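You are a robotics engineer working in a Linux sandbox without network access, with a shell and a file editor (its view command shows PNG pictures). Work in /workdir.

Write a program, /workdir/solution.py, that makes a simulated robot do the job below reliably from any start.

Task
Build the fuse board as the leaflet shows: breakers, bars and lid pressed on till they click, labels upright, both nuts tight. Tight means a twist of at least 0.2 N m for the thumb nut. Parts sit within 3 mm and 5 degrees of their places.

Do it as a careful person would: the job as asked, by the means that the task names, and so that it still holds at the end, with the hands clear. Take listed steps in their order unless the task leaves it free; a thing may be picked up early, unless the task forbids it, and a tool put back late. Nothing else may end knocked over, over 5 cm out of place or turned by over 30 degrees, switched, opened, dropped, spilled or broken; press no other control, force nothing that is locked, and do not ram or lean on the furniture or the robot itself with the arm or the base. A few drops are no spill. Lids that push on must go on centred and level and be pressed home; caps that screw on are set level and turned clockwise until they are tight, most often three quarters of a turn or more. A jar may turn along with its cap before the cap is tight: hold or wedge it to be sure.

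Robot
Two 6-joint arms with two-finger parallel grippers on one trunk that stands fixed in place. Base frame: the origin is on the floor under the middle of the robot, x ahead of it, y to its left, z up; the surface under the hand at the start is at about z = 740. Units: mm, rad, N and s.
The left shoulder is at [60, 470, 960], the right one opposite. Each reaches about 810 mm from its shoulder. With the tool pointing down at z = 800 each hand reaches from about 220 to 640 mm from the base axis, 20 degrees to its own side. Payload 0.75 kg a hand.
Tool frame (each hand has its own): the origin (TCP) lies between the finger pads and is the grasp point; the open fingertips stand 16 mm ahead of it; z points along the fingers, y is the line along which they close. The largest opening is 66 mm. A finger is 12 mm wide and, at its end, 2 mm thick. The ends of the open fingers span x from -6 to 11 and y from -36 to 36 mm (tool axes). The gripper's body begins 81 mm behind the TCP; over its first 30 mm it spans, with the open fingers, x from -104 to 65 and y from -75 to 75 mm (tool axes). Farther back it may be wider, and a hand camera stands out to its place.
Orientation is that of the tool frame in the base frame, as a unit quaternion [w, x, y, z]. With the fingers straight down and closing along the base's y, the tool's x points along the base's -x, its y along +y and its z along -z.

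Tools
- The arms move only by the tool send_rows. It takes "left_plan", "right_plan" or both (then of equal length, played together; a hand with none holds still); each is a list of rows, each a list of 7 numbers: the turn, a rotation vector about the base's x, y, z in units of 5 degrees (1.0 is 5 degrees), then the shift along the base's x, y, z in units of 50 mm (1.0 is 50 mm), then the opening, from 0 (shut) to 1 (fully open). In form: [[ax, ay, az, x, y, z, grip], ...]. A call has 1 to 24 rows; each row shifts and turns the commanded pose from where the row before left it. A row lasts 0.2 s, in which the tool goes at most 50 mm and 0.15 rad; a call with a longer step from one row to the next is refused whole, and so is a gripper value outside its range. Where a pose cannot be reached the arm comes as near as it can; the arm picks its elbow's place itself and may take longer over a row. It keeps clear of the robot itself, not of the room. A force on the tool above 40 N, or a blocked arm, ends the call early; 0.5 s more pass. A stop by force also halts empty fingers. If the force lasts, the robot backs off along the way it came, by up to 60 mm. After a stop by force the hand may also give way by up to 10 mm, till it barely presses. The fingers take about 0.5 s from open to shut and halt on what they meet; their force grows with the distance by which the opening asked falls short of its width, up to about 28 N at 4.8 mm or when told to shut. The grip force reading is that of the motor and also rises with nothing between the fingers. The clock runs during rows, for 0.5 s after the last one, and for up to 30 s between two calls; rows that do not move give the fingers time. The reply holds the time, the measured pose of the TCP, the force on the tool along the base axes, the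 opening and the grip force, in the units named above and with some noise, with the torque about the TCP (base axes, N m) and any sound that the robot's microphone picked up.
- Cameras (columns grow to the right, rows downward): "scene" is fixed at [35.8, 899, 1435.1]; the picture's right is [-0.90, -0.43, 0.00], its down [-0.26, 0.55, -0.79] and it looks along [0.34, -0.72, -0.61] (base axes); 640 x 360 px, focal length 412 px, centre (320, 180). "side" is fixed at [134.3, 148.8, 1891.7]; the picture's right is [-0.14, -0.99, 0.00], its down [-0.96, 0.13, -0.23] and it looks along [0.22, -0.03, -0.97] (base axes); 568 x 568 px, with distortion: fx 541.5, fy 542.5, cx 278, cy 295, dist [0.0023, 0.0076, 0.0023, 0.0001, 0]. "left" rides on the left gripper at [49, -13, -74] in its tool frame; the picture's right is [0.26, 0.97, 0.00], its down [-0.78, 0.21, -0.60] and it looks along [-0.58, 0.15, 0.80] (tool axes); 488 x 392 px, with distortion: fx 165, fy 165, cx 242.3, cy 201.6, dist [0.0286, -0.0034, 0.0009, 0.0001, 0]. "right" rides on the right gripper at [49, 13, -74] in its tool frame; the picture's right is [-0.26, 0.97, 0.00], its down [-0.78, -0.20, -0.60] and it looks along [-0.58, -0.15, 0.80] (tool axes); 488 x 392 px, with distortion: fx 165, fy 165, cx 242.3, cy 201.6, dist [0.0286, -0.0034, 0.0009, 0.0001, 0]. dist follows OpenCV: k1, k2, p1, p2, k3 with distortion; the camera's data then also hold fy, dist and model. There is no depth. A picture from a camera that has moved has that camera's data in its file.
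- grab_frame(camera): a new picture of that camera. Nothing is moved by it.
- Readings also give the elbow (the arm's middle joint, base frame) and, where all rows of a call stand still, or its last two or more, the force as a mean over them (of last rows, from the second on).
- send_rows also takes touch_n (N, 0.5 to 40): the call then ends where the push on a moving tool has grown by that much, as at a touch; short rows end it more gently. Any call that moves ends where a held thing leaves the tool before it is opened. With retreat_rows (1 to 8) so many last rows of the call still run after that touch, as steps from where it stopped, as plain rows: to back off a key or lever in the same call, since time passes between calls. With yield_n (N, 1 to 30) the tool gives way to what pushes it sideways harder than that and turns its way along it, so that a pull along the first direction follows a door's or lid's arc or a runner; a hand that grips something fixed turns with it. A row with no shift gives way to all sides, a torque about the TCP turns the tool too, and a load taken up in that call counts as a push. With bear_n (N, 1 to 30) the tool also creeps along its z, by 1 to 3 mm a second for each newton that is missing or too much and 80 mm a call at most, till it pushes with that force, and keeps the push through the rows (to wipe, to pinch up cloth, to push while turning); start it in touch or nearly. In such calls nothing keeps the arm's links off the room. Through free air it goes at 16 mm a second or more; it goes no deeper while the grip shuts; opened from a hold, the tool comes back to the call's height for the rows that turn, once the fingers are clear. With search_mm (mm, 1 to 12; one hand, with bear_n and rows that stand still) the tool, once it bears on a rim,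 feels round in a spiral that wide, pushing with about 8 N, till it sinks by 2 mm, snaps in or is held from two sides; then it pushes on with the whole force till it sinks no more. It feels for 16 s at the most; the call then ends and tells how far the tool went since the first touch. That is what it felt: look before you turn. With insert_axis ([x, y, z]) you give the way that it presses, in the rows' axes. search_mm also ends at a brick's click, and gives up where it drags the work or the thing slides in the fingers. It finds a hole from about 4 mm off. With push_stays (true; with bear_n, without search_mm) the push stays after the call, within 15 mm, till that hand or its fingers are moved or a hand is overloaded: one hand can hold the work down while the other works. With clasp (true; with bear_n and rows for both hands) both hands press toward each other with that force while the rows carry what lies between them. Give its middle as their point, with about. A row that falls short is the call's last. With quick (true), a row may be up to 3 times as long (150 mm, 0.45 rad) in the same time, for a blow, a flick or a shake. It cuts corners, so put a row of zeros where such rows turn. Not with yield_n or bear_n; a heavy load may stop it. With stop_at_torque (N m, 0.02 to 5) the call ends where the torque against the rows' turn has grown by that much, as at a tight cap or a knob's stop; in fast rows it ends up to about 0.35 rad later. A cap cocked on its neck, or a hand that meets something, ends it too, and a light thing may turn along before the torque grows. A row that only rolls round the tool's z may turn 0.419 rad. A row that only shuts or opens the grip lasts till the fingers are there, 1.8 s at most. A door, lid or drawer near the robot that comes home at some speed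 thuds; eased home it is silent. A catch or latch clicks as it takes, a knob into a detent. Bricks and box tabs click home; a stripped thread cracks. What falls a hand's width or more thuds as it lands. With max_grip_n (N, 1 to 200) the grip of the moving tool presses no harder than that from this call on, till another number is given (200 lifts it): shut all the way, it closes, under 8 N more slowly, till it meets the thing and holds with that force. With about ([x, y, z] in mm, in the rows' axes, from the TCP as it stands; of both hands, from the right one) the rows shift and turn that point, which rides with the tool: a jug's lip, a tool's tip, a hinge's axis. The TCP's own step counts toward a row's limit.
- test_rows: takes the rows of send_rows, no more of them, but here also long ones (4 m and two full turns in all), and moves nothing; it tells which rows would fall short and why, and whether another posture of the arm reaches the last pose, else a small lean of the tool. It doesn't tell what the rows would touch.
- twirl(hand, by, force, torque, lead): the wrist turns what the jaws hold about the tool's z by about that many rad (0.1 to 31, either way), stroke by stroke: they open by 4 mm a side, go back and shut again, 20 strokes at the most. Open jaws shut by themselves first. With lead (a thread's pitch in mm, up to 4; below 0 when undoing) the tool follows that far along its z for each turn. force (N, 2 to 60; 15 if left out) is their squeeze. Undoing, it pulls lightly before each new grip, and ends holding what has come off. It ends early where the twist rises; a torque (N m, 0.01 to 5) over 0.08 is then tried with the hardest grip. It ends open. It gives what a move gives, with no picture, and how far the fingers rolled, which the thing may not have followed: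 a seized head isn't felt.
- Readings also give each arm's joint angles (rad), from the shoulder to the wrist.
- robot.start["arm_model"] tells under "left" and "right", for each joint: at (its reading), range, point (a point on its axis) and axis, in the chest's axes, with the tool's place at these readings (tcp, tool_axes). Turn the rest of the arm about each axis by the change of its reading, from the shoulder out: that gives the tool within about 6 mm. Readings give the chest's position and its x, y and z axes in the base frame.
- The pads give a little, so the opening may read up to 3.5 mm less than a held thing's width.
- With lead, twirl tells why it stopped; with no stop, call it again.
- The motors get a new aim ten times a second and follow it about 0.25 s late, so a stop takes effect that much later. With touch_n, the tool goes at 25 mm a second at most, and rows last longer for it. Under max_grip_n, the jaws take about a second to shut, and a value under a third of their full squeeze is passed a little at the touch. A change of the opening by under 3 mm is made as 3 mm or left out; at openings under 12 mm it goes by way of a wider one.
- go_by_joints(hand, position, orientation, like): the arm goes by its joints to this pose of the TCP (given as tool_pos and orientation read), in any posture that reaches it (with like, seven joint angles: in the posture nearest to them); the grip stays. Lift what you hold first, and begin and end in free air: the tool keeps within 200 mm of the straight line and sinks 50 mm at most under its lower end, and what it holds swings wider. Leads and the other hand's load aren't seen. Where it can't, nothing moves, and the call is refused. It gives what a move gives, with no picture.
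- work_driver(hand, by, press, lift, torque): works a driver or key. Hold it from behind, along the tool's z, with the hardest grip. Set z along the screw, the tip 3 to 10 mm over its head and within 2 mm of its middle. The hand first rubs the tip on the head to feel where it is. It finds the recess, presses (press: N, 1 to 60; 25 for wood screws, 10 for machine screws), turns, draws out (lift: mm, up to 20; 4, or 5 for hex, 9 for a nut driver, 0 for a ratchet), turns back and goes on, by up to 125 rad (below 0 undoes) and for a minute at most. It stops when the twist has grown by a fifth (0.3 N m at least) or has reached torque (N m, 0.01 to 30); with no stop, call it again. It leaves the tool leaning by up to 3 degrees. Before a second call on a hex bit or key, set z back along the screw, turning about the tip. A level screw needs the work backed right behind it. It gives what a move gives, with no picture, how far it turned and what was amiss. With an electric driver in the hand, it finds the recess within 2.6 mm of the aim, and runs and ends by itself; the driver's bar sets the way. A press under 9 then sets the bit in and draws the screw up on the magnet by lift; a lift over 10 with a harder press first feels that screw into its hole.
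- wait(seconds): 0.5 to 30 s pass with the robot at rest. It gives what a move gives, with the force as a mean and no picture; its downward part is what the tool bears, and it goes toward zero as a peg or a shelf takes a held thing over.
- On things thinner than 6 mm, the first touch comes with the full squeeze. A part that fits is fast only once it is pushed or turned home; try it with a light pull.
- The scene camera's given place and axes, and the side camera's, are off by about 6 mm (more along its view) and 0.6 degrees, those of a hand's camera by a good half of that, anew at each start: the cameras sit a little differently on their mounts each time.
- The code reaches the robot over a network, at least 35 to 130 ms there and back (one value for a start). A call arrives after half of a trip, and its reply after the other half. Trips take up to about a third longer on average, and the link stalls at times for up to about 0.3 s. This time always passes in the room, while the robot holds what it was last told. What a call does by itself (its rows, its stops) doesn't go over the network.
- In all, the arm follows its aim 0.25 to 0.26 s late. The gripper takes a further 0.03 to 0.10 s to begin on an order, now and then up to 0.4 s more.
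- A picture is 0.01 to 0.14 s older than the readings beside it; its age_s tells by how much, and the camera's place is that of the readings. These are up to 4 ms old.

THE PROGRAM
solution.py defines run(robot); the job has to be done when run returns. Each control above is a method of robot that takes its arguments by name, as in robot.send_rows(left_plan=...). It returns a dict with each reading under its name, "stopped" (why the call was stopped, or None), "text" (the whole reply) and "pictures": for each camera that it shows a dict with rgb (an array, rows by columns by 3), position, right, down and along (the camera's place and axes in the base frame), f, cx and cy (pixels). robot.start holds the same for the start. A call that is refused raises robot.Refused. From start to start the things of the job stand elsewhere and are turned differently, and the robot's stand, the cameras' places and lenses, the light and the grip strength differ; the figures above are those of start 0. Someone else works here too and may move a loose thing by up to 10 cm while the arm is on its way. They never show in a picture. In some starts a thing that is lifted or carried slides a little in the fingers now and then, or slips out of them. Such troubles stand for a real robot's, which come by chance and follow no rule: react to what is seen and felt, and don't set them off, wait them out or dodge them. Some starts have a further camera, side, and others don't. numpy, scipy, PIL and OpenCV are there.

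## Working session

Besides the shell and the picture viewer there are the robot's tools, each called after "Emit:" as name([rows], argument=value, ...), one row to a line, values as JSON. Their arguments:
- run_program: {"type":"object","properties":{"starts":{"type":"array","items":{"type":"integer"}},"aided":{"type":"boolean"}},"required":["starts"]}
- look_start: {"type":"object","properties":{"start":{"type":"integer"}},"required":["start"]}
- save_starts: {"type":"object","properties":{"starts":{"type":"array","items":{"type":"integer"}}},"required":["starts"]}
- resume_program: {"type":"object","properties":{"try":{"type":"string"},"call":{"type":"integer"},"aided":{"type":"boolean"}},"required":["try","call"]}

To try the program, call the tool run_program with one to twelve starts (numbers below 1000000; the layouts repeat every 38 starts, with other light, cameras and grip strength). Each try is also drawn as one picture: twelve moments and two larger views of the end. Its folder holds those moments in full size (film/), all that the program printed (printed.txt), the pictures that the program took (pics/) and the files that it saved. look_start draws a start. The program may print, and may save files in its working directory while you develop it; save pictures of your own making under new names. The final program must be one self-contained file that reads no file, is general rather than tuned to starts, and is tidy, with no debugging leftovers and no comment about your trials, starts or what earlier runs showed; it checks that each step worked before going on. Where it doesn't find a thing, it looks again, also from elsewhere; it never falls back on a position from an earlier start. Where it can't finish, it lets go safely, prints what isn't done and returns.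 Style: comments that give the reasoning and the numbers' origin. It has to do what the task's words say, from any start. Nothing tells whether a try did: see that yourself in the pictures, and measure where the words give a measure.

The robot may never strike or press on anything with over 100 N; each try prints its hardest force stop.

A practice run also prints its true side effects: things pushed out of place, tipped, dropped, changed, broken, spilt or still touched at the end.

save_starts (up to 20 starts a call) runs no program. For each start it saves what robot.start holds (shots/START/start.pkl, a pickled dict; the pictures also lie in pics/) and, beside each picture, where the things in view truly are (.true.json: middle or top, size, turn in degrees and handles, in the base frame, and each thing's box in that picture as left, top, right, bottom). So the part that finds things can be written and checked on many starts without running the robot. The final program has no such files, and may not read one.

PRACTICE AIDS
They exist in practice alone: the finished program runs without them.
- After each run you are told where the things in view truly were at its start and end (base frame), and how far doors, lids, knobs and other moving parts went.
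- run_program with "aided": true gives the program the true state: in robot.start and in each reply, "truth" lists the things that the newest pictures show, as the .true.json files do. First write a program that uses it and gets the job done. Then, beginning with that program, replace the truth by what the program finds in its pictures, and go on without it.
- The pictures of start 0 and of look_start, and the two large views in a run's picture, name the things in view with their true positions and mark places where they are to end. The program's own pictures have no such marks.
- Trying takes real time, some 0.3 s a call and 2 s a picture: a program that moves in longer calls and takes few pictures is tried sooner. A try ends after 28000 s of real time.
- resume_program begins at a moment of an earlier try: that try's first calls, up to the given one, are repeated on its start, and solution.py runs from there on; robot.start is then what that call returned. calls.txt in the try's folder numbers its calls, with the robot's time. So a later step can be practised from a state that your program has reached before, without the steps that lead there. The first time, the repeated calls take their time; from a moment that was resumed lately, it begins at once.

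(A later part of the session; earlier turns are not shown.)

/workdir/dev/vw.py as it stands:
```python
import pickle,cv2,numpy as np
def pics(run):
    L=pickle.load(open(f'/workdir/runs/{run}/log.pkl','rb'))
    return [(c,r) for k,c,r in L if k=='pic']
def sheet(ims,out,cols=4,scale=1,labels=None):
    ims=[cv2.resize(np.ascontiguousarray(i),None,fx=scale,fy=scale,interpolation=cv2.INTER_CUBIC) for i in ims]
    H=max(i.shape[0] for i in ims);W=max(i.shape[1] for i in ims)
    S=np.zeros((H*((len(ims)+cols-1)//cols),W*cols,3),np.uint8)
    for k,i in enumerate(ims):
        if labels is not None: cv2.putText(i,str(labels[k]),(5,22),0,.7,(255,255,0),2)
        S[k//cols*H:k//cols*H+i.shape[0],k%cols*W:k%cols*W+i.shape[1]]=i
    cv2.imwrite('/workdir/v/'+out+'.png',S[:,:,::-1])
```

View /workdir/v/c0.png

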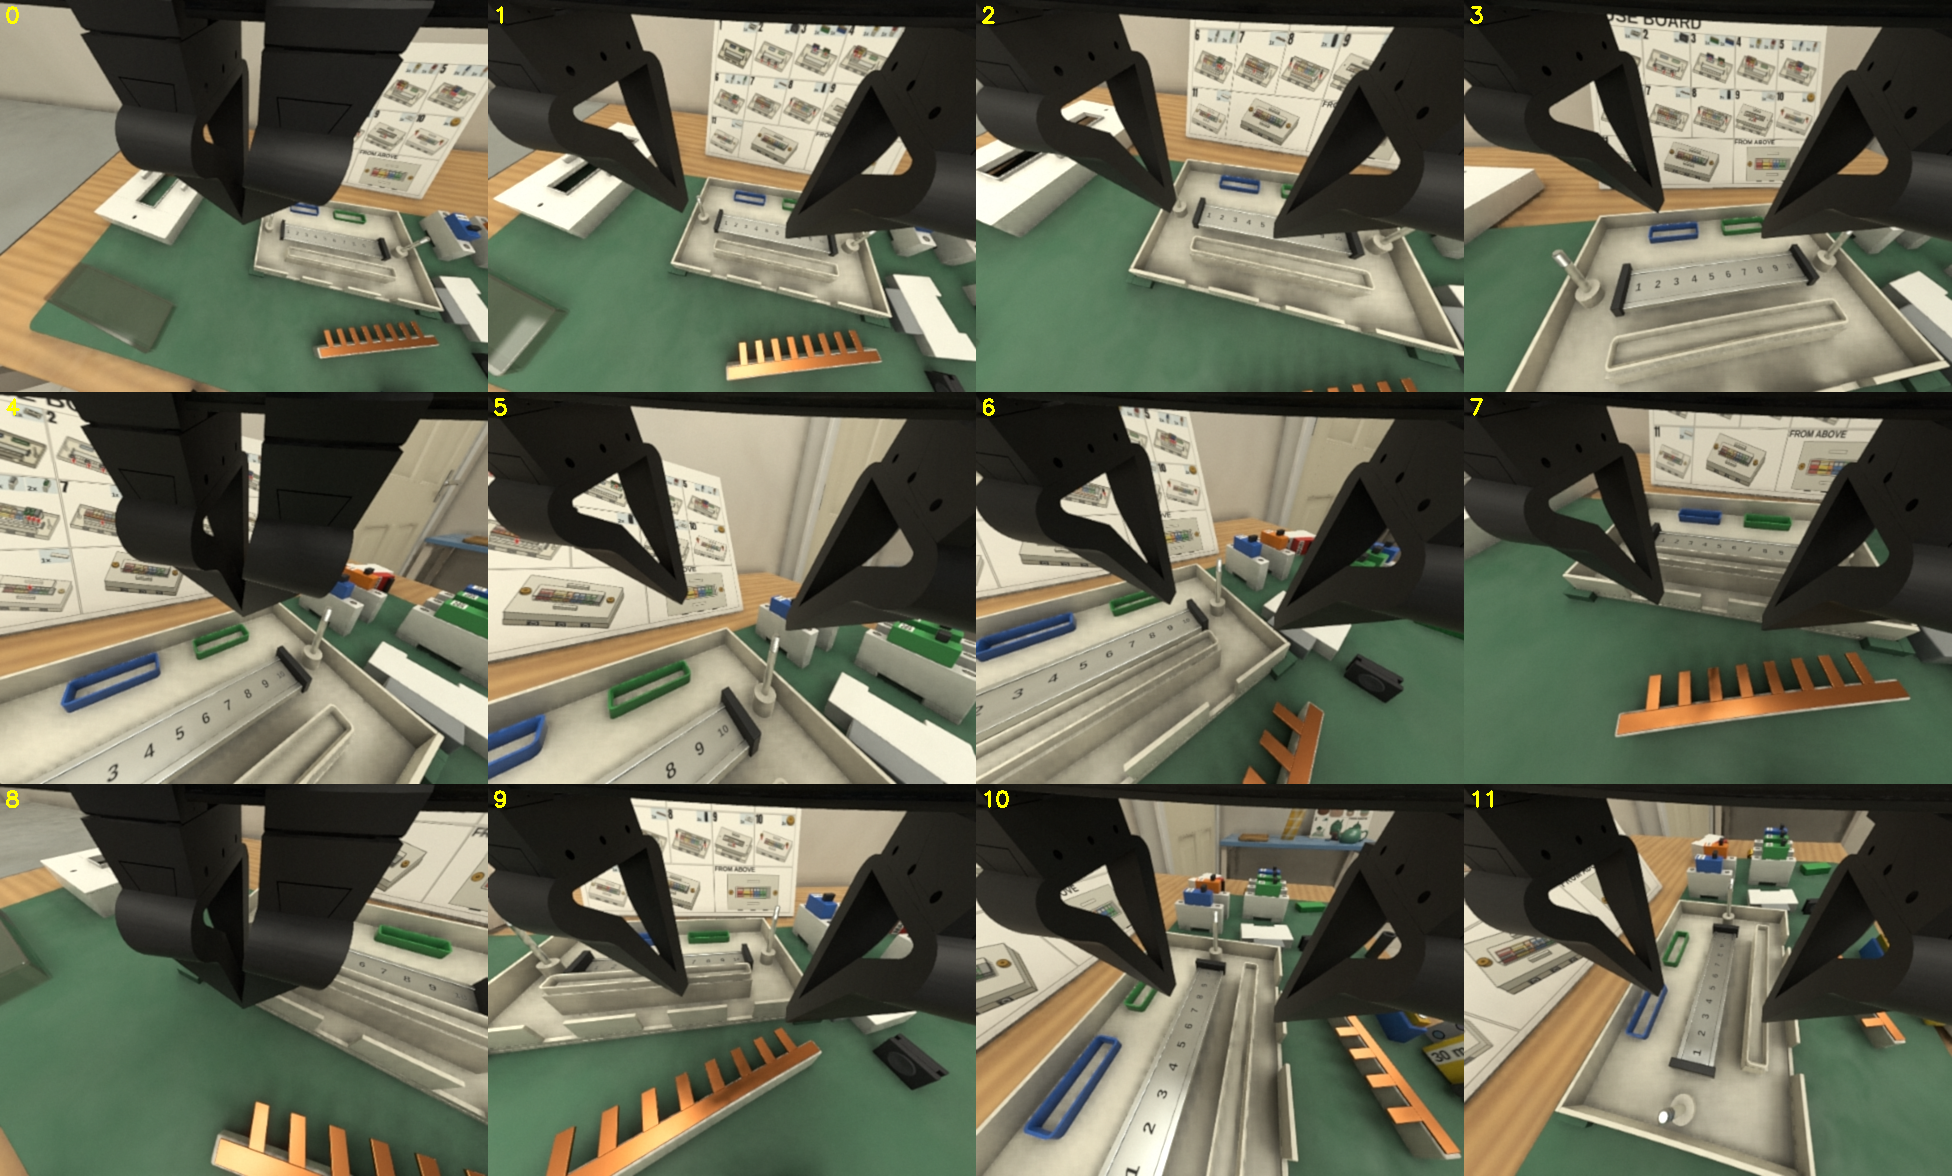

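View /workdir/v/c1.png

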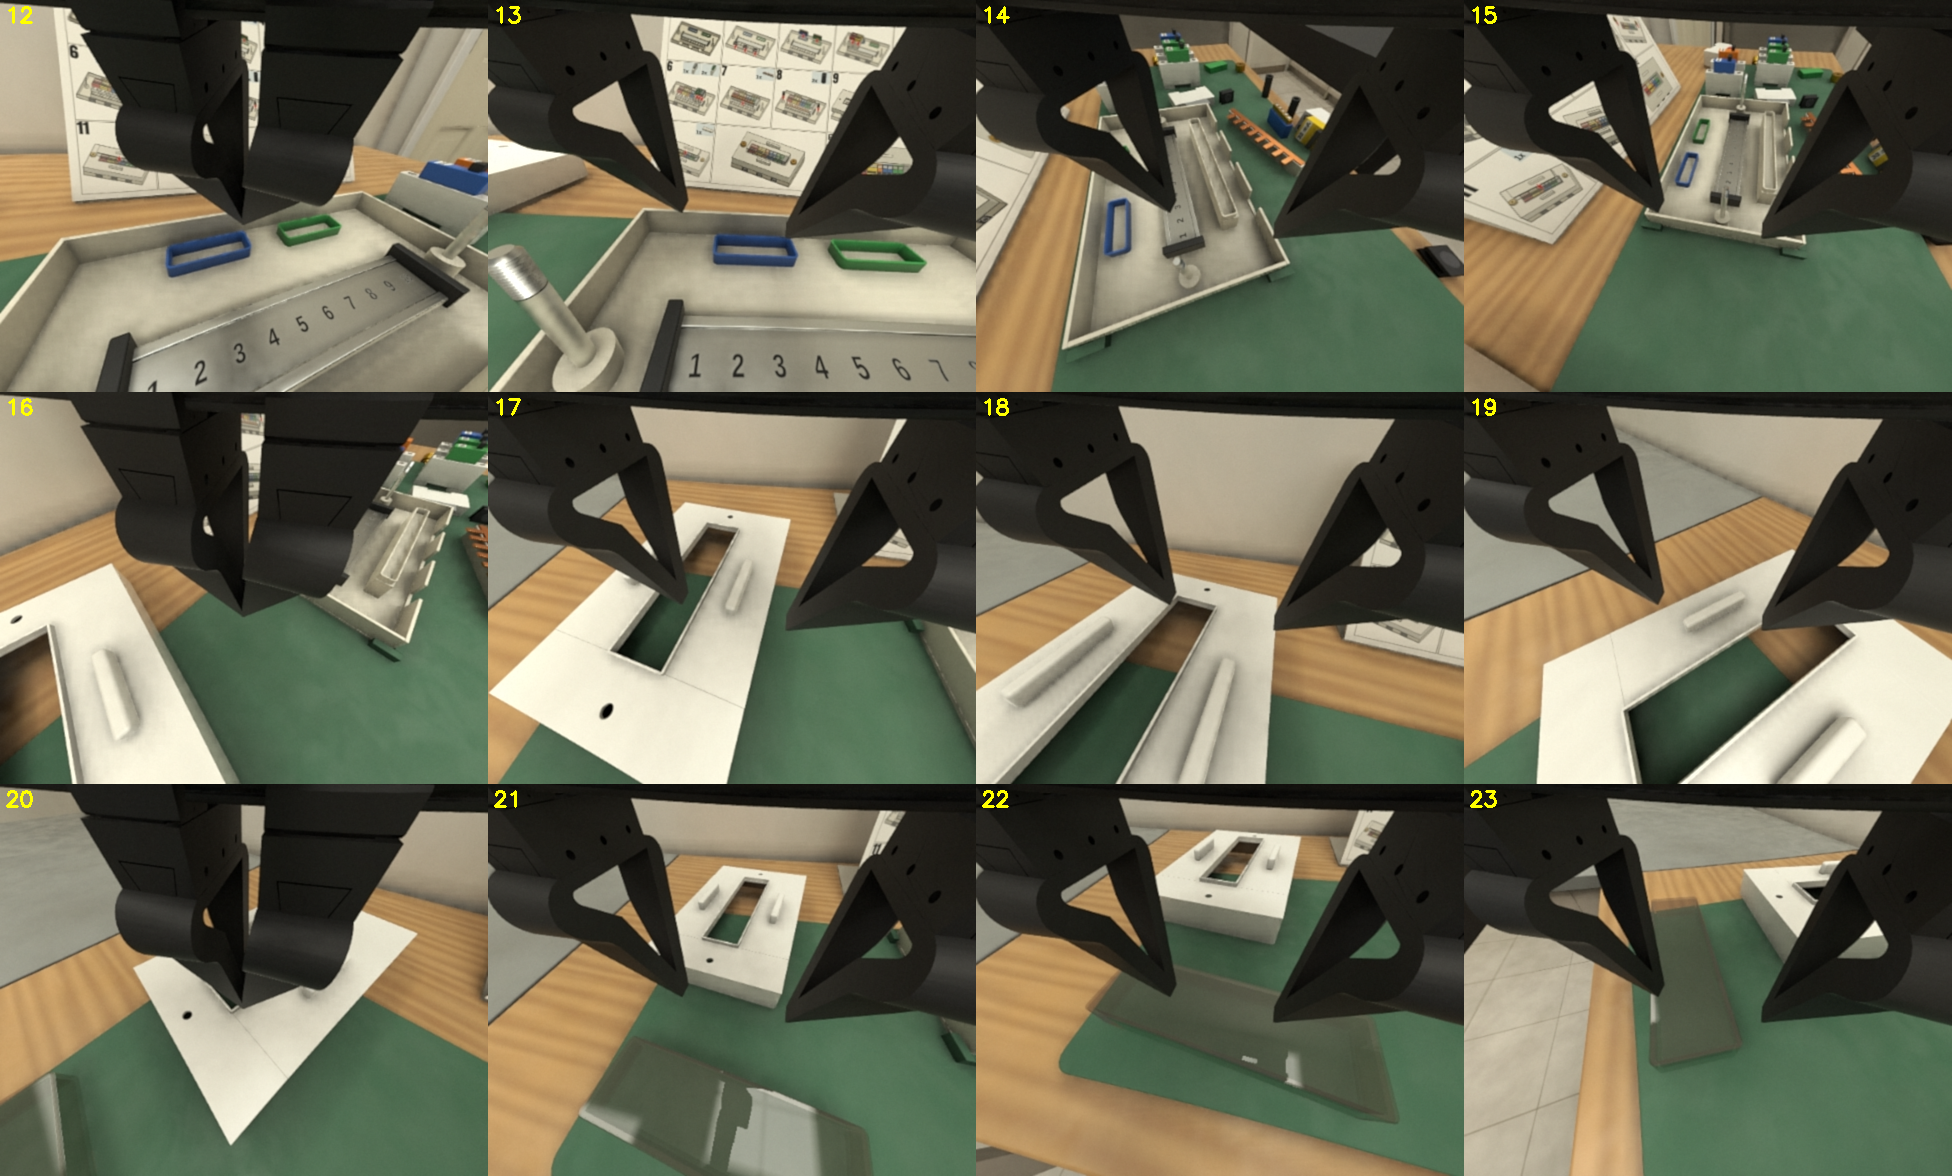

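View /workdir/v/c2.png

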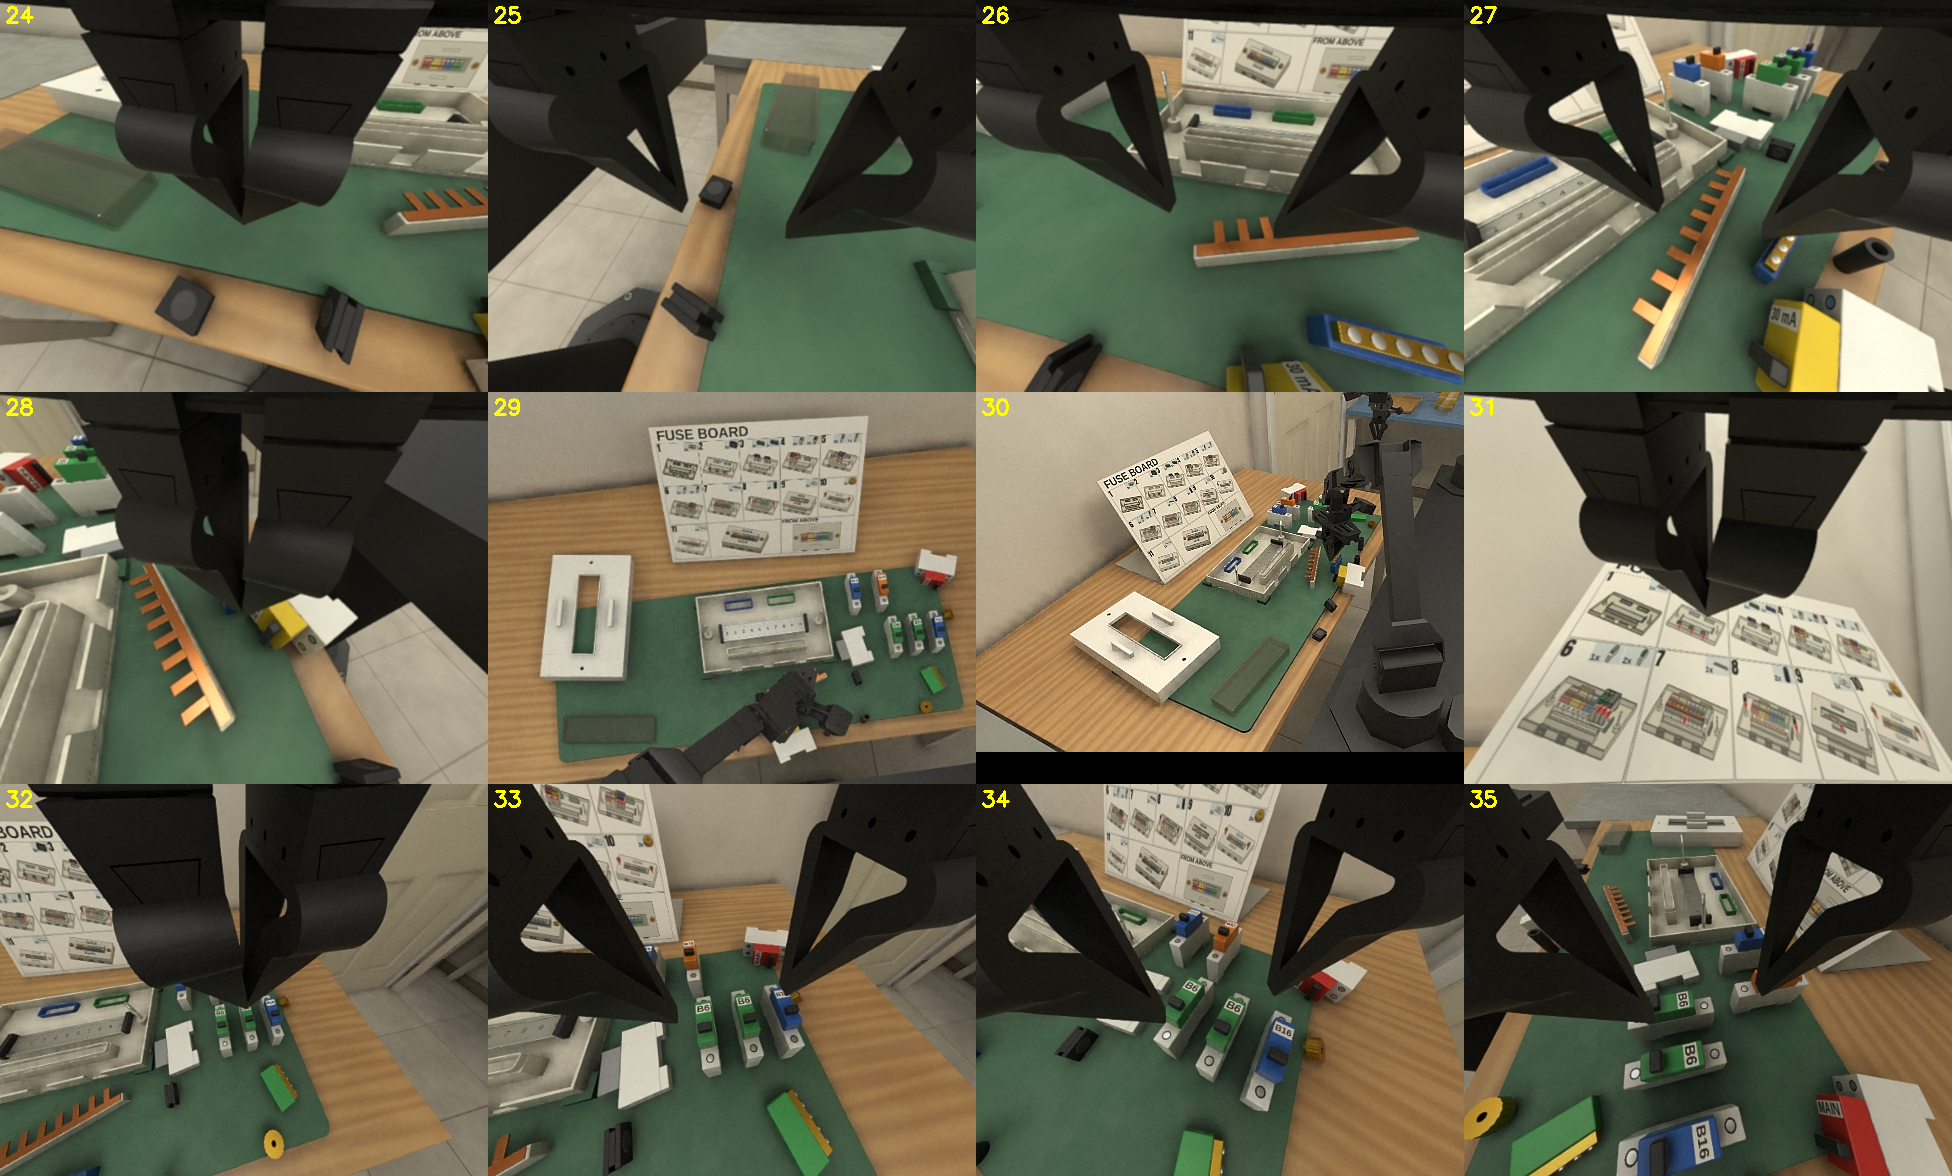

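View /workdir/v/c3.png

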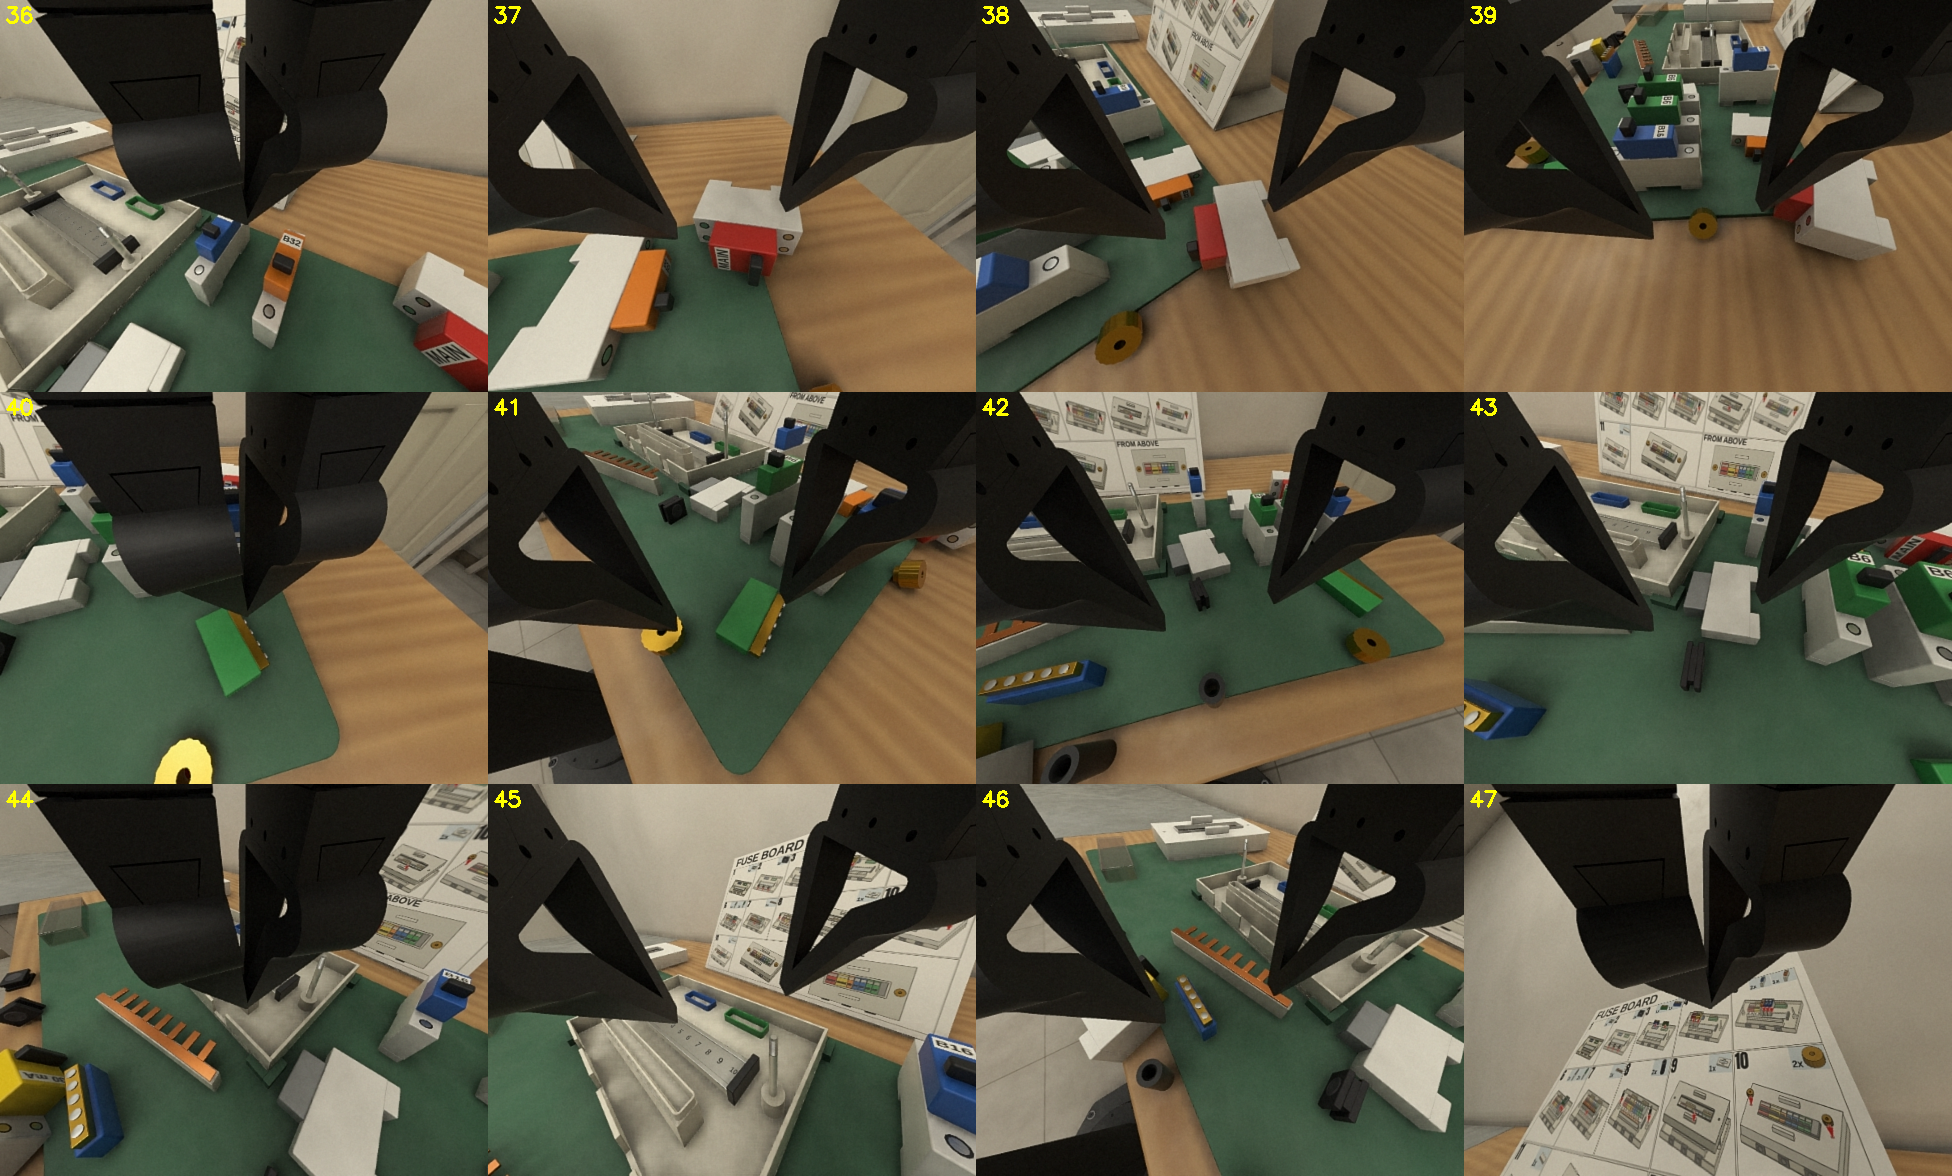

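```bash
cd /workdir; python3 -c "
import sys;sys.path.insert(0,'dev')
from vw import *
P=pics('004_start0')
I=lambda k:P[k][1]['pictures'][P[k][0]]['rgb'][::-1,::-1]
a=cv2.resize(I(31)[170:,:],None,fx=3.6,fy=3.6,interpolation=cv2.INTER_CUBIC)
b=cv2.resize(I(47)[170:,:],None,fx=3.6,fy=3.6,interpolation=cv2.INTER_CUBIC)
sheet([a,b],'a',cols=1)
"
```

```text
(no output)
```

View /workdir/v/a.png

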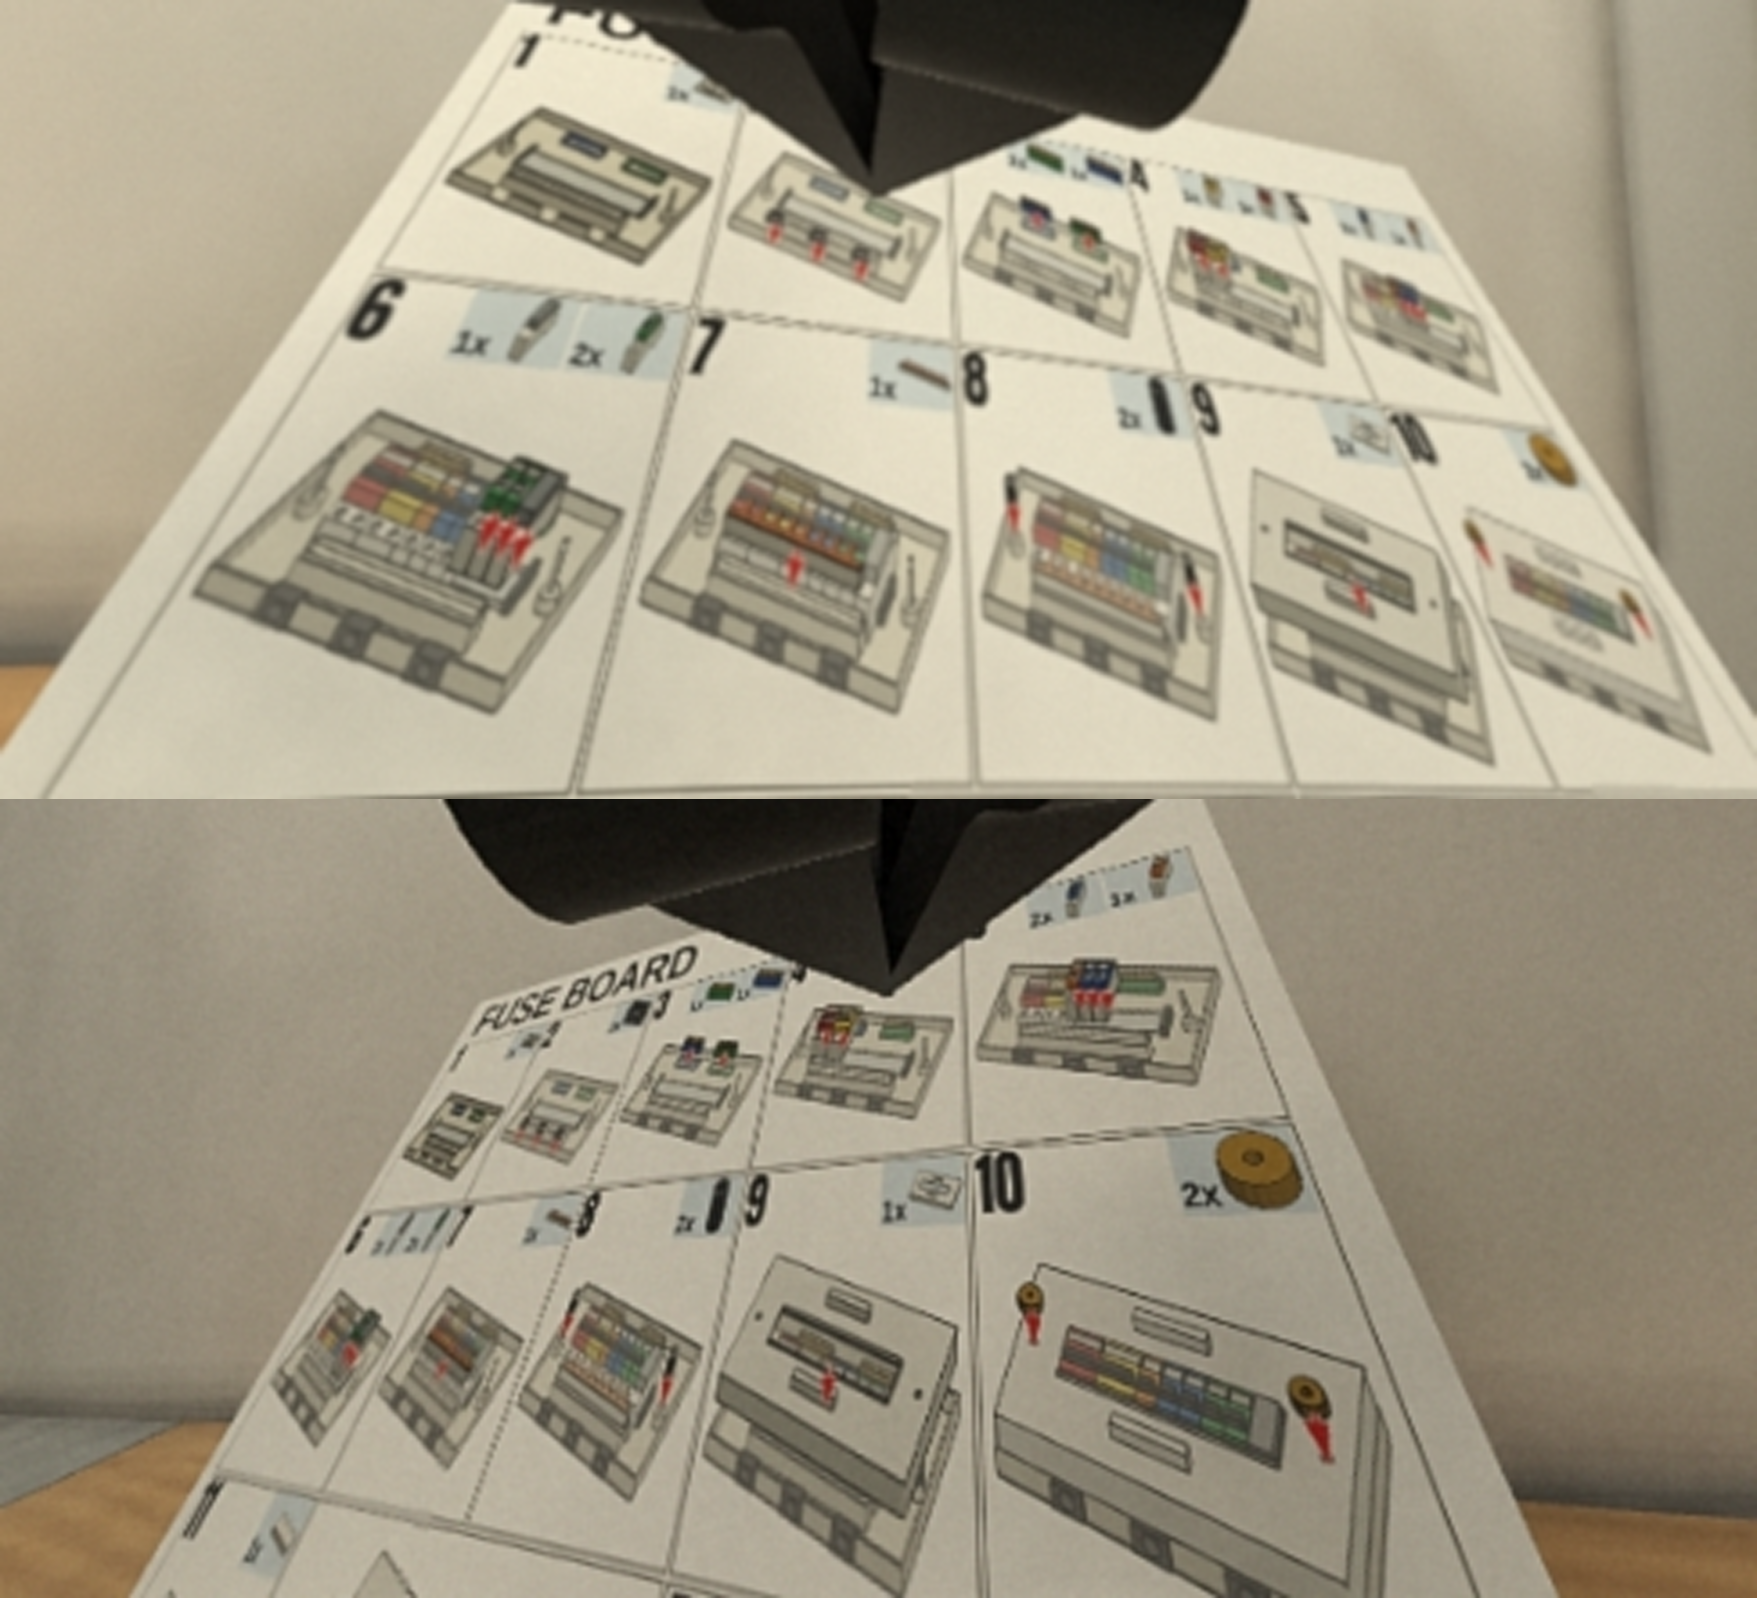

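```bash
cd /workdir; cat >> dev/vw.py <<'E'
def zoom(im,x0,y0,x1,y1,s=4,gamma=1,grid=20):
    a=im[y0:y1,x0:x1].astype(np.float32)/255
    a=(cv2.resize(a**gamma,None,fx=s,fy=s,interpolation=cv2.INTER_CUBIC).clip(0,1)*255).astype(np.uint8).copy()
    if grid:
        for x in range(-(-x0//grid)*grid,x1,grid):
            cv2.putText(a,str(x),(int((x-x0+.5)*s)-12,12),0,.4,(255,255,0),1)
            for y in range(-(-y0//grid)*grid,y1,grid): cv2.circle(a,(int((x-x0+.5)*s),int((y-y0+.5)*s)),1,(255,0,255),-1)
        for y in range(-(-y0//grid)*grid,y1,grid): cv2.putText(a,str(y),(0,int((y-y0+.5)*s)+4),0,.4,(255,255,0),1)
    return a
E
python3 -c "
import sys;sys.path.insert(0,'dev')
from vw import *
P=pics('004_start0')
I=lambda k:P[k][1]['pictures'][P[k][0]]['rgb']
op=np.percentile([I(k) for k in range(29) if k%4],70,axis=0).astype(np.uint8);cl=np.percentile([I(k) for k in range(29) if k%4==0],70,axis=0).astype(np.uint8)
sheet([zoom(op,0,140,488,392,3.5,.5),zoom(cl,0,140,488,392,3.5,.5)],'a',cols=1)
print([P[k][1]['left_opening'] for k in range(8)])
"
```

```text
[0.0, 65.6, 65.6, 65.6, 0.0, 66.0, 66.0, 66.0]
```

View /workdir/v/a.png

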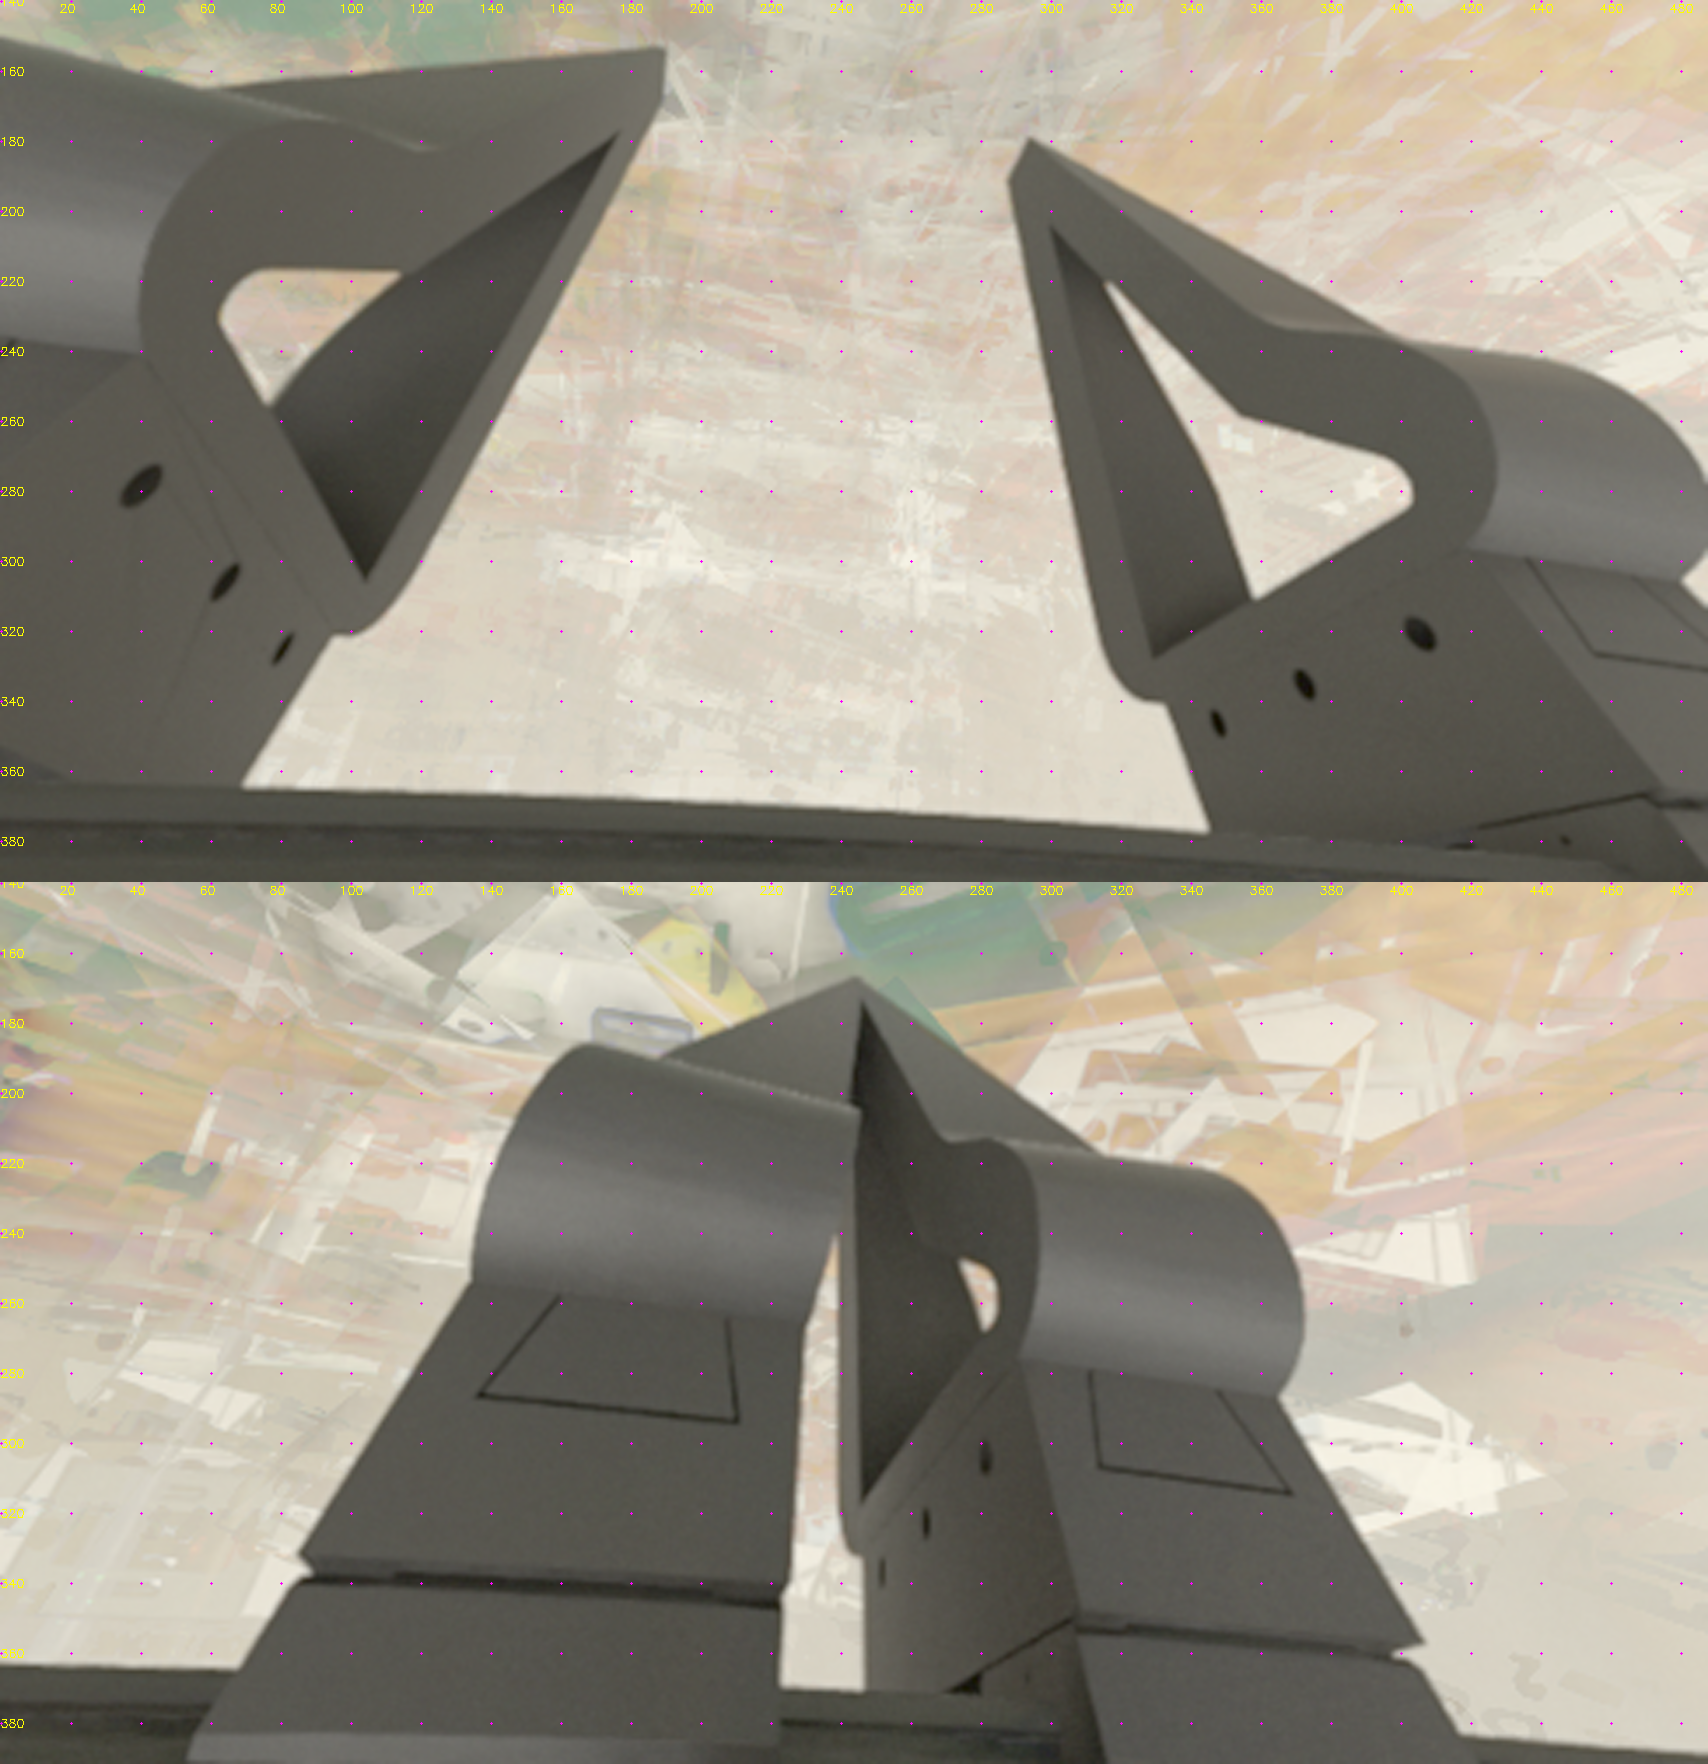

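```bash
cd /workdir; python3 -c "
import sys;sys.path.insert(0,'dev')
from vw import *;from k0 import *;from lib0 import *
P=pics('004_start0')
for h in SG:
  A=[]
  for c,r in P:
    if c==h:
        p=r['pictures'][h];T=Tr(r,h);Rc=T[:3,:3].T@np.array([p['right'],p['down'],p['along']]).T;A.append(np.r_[T[:3,:3].T@(p['position']-T[:3,3]),Rc.T.ravel()])
  print(h,np.mean(A,0).round(4),np.std(A,0).round(3)[:5])
  if h=='left': m=np.mean(A,0)
def cam(dy): return dict(position=m[:3]+[0,dy,0],right=m[3:6],down=m[6:9],along=m[9:12],f=165,cx=242.3,cy=201.6,dist=[0.0286,-0.0034,0.0009,0.0001,0])
for n,a,b in [('tip',(294,179),(244.5,167)),('apex',(300,204),(246,190)),('winfar',(329,327),(246,317)),('h1',(405.5,320.5),(281,304)),('h2',(372.5,335),(264.5,322.5)),('h3',(348,346.5),(252,337)),('bend',(363,232),(269,213)),('junc',(420,296),(292,276)),('ojunc',(480,305),(365,286)),('base',(470,367),(307,351)),('farbase',(333,341),(247,332)),('rect',(455,326),(314,306.5))]:
    print(n,tri((cam(-33),*a),(cam(0),*b)).round(1))
for n,a,b in [('tip',(189.5,153),(243.5,167)),('junc',(41,241),(230,264))]:
    print(n,tri((cam(33),*a),(cam(0),*b)).round(1))
for n,a,b in [('tipn',(294,179),(189.5,153)),('tipf',(288,191),(190,167)),('apex',(300,204),(176,178)),('winfar',(329,327),(104.5,305)),('h1',(405.5,320.5),(40,278)),('h3',(348,346.5),(81,325)),('farbase',(333,341),(95,322)),('junc',(420,296),(41,241)),('bend',(363,232),(122,182))]:
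    o,d=ray(cam(0),*a);o2,d2=ray(cam(0),*b);M=np.array([1,-1,1]);A=np.c_[d,-d2*M];t=np.linalg.lstsq(A,o2*M-o,rcond=None)[0];print('sym',n,(o+d*t[0]).round(1),(o2+d2*t[1]).round(1))
"
```

```text
left [ 4.87308e+01 -1.25874e+01 -7.48392e+01  2.56200e-01  9.66600e-01
  7.00000e-04 -7.75700e-01  2.06000e-01 -5.96500e-01 -5.76800e-01
  1.52300e-01  8.02600e-01] [0.322 0.447 0.151 0.001 0.   ]
right [ 4.89672e+01  1.34144e+01 -7.42703e+01 -2.55900e-01  9.66700e-01
  7.00000e-04 -7.76200e-01 -2.05100e-01 -5.96200e-01 -5.76200e-01
 -1.53100e-01  8.02800e-01] [0.354 0.336 0.251 0.001 0.   ]
tip [ 7.1 -0.2 19.3]
apex [1.  2.  2.2]
winfar [-17.2   6.2 -51.5]
h1 [ 11.7   6.2 -58.4]
h2 [ -0.1   6.4 -58.3]
h3 [-11.7   6.4 -58.4]
bend [ 19.    3.8 -36.2]
junc [ 18.4   6.5 -55.5]
ojunc [ 18.7  24.5 -55.3]
base [ 17.1   6.5 -67.3]
farbase [-18.7   6.9 -55.3]
rect [ 18.5   9.5 -61.1]
tip [ 6.6 -0.7 20.4]
junc [ 17.9  -7.1 -55.1]
sym tipn [ 6.1 33.9 21.8] [  6.1 -34.   21.8]
sym tipf [-1.7 32.3 18.1] [ -1.1 -32.3  18.4]
sym apex [ 0.  35.5  2.7] [ -0.7 -35.5   2.3]
sym winfar [-17.4  39.4 -51.5] [-17.5 -39.4 -51.8]
sym h1 [ 10.8  40.5 -57.9] [ 10.7 -40.5 -58.2]
sym h3 [-11.6  39.4 -58.3] [-11.7 -39.4 -58.6]
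sym farbase [-17.8  39.3 -55.5] [-17.9 -39.3 -56. ]
sym junc [ 18.3  39.8 -55.3] [ 18.2 -39.8 -55.6]
sym bend [ 17.9  38.8 -34.6] [ 17.8 -38.8 -34.6]
```

```bash
cd /workdir; python3 -c "
import sys;sys.path.insert(0,'dev')
from vw import *
P=pics('004_start0')
I=lambda k:P[k][1]['pictures'][P[k][0]]['rgb'][::-1,::-1]
sheet([zoom(I(3),0,190,488,392,3.8),zoom(I(2),120,140,488,392,4)],'a',cols=1)
sheet([zoom(I(11),80,70,370,392,3.3),zoom(I(45),60,150,380,392,3.3)],'b',cols=2)
"
```

```text
(no output)
```

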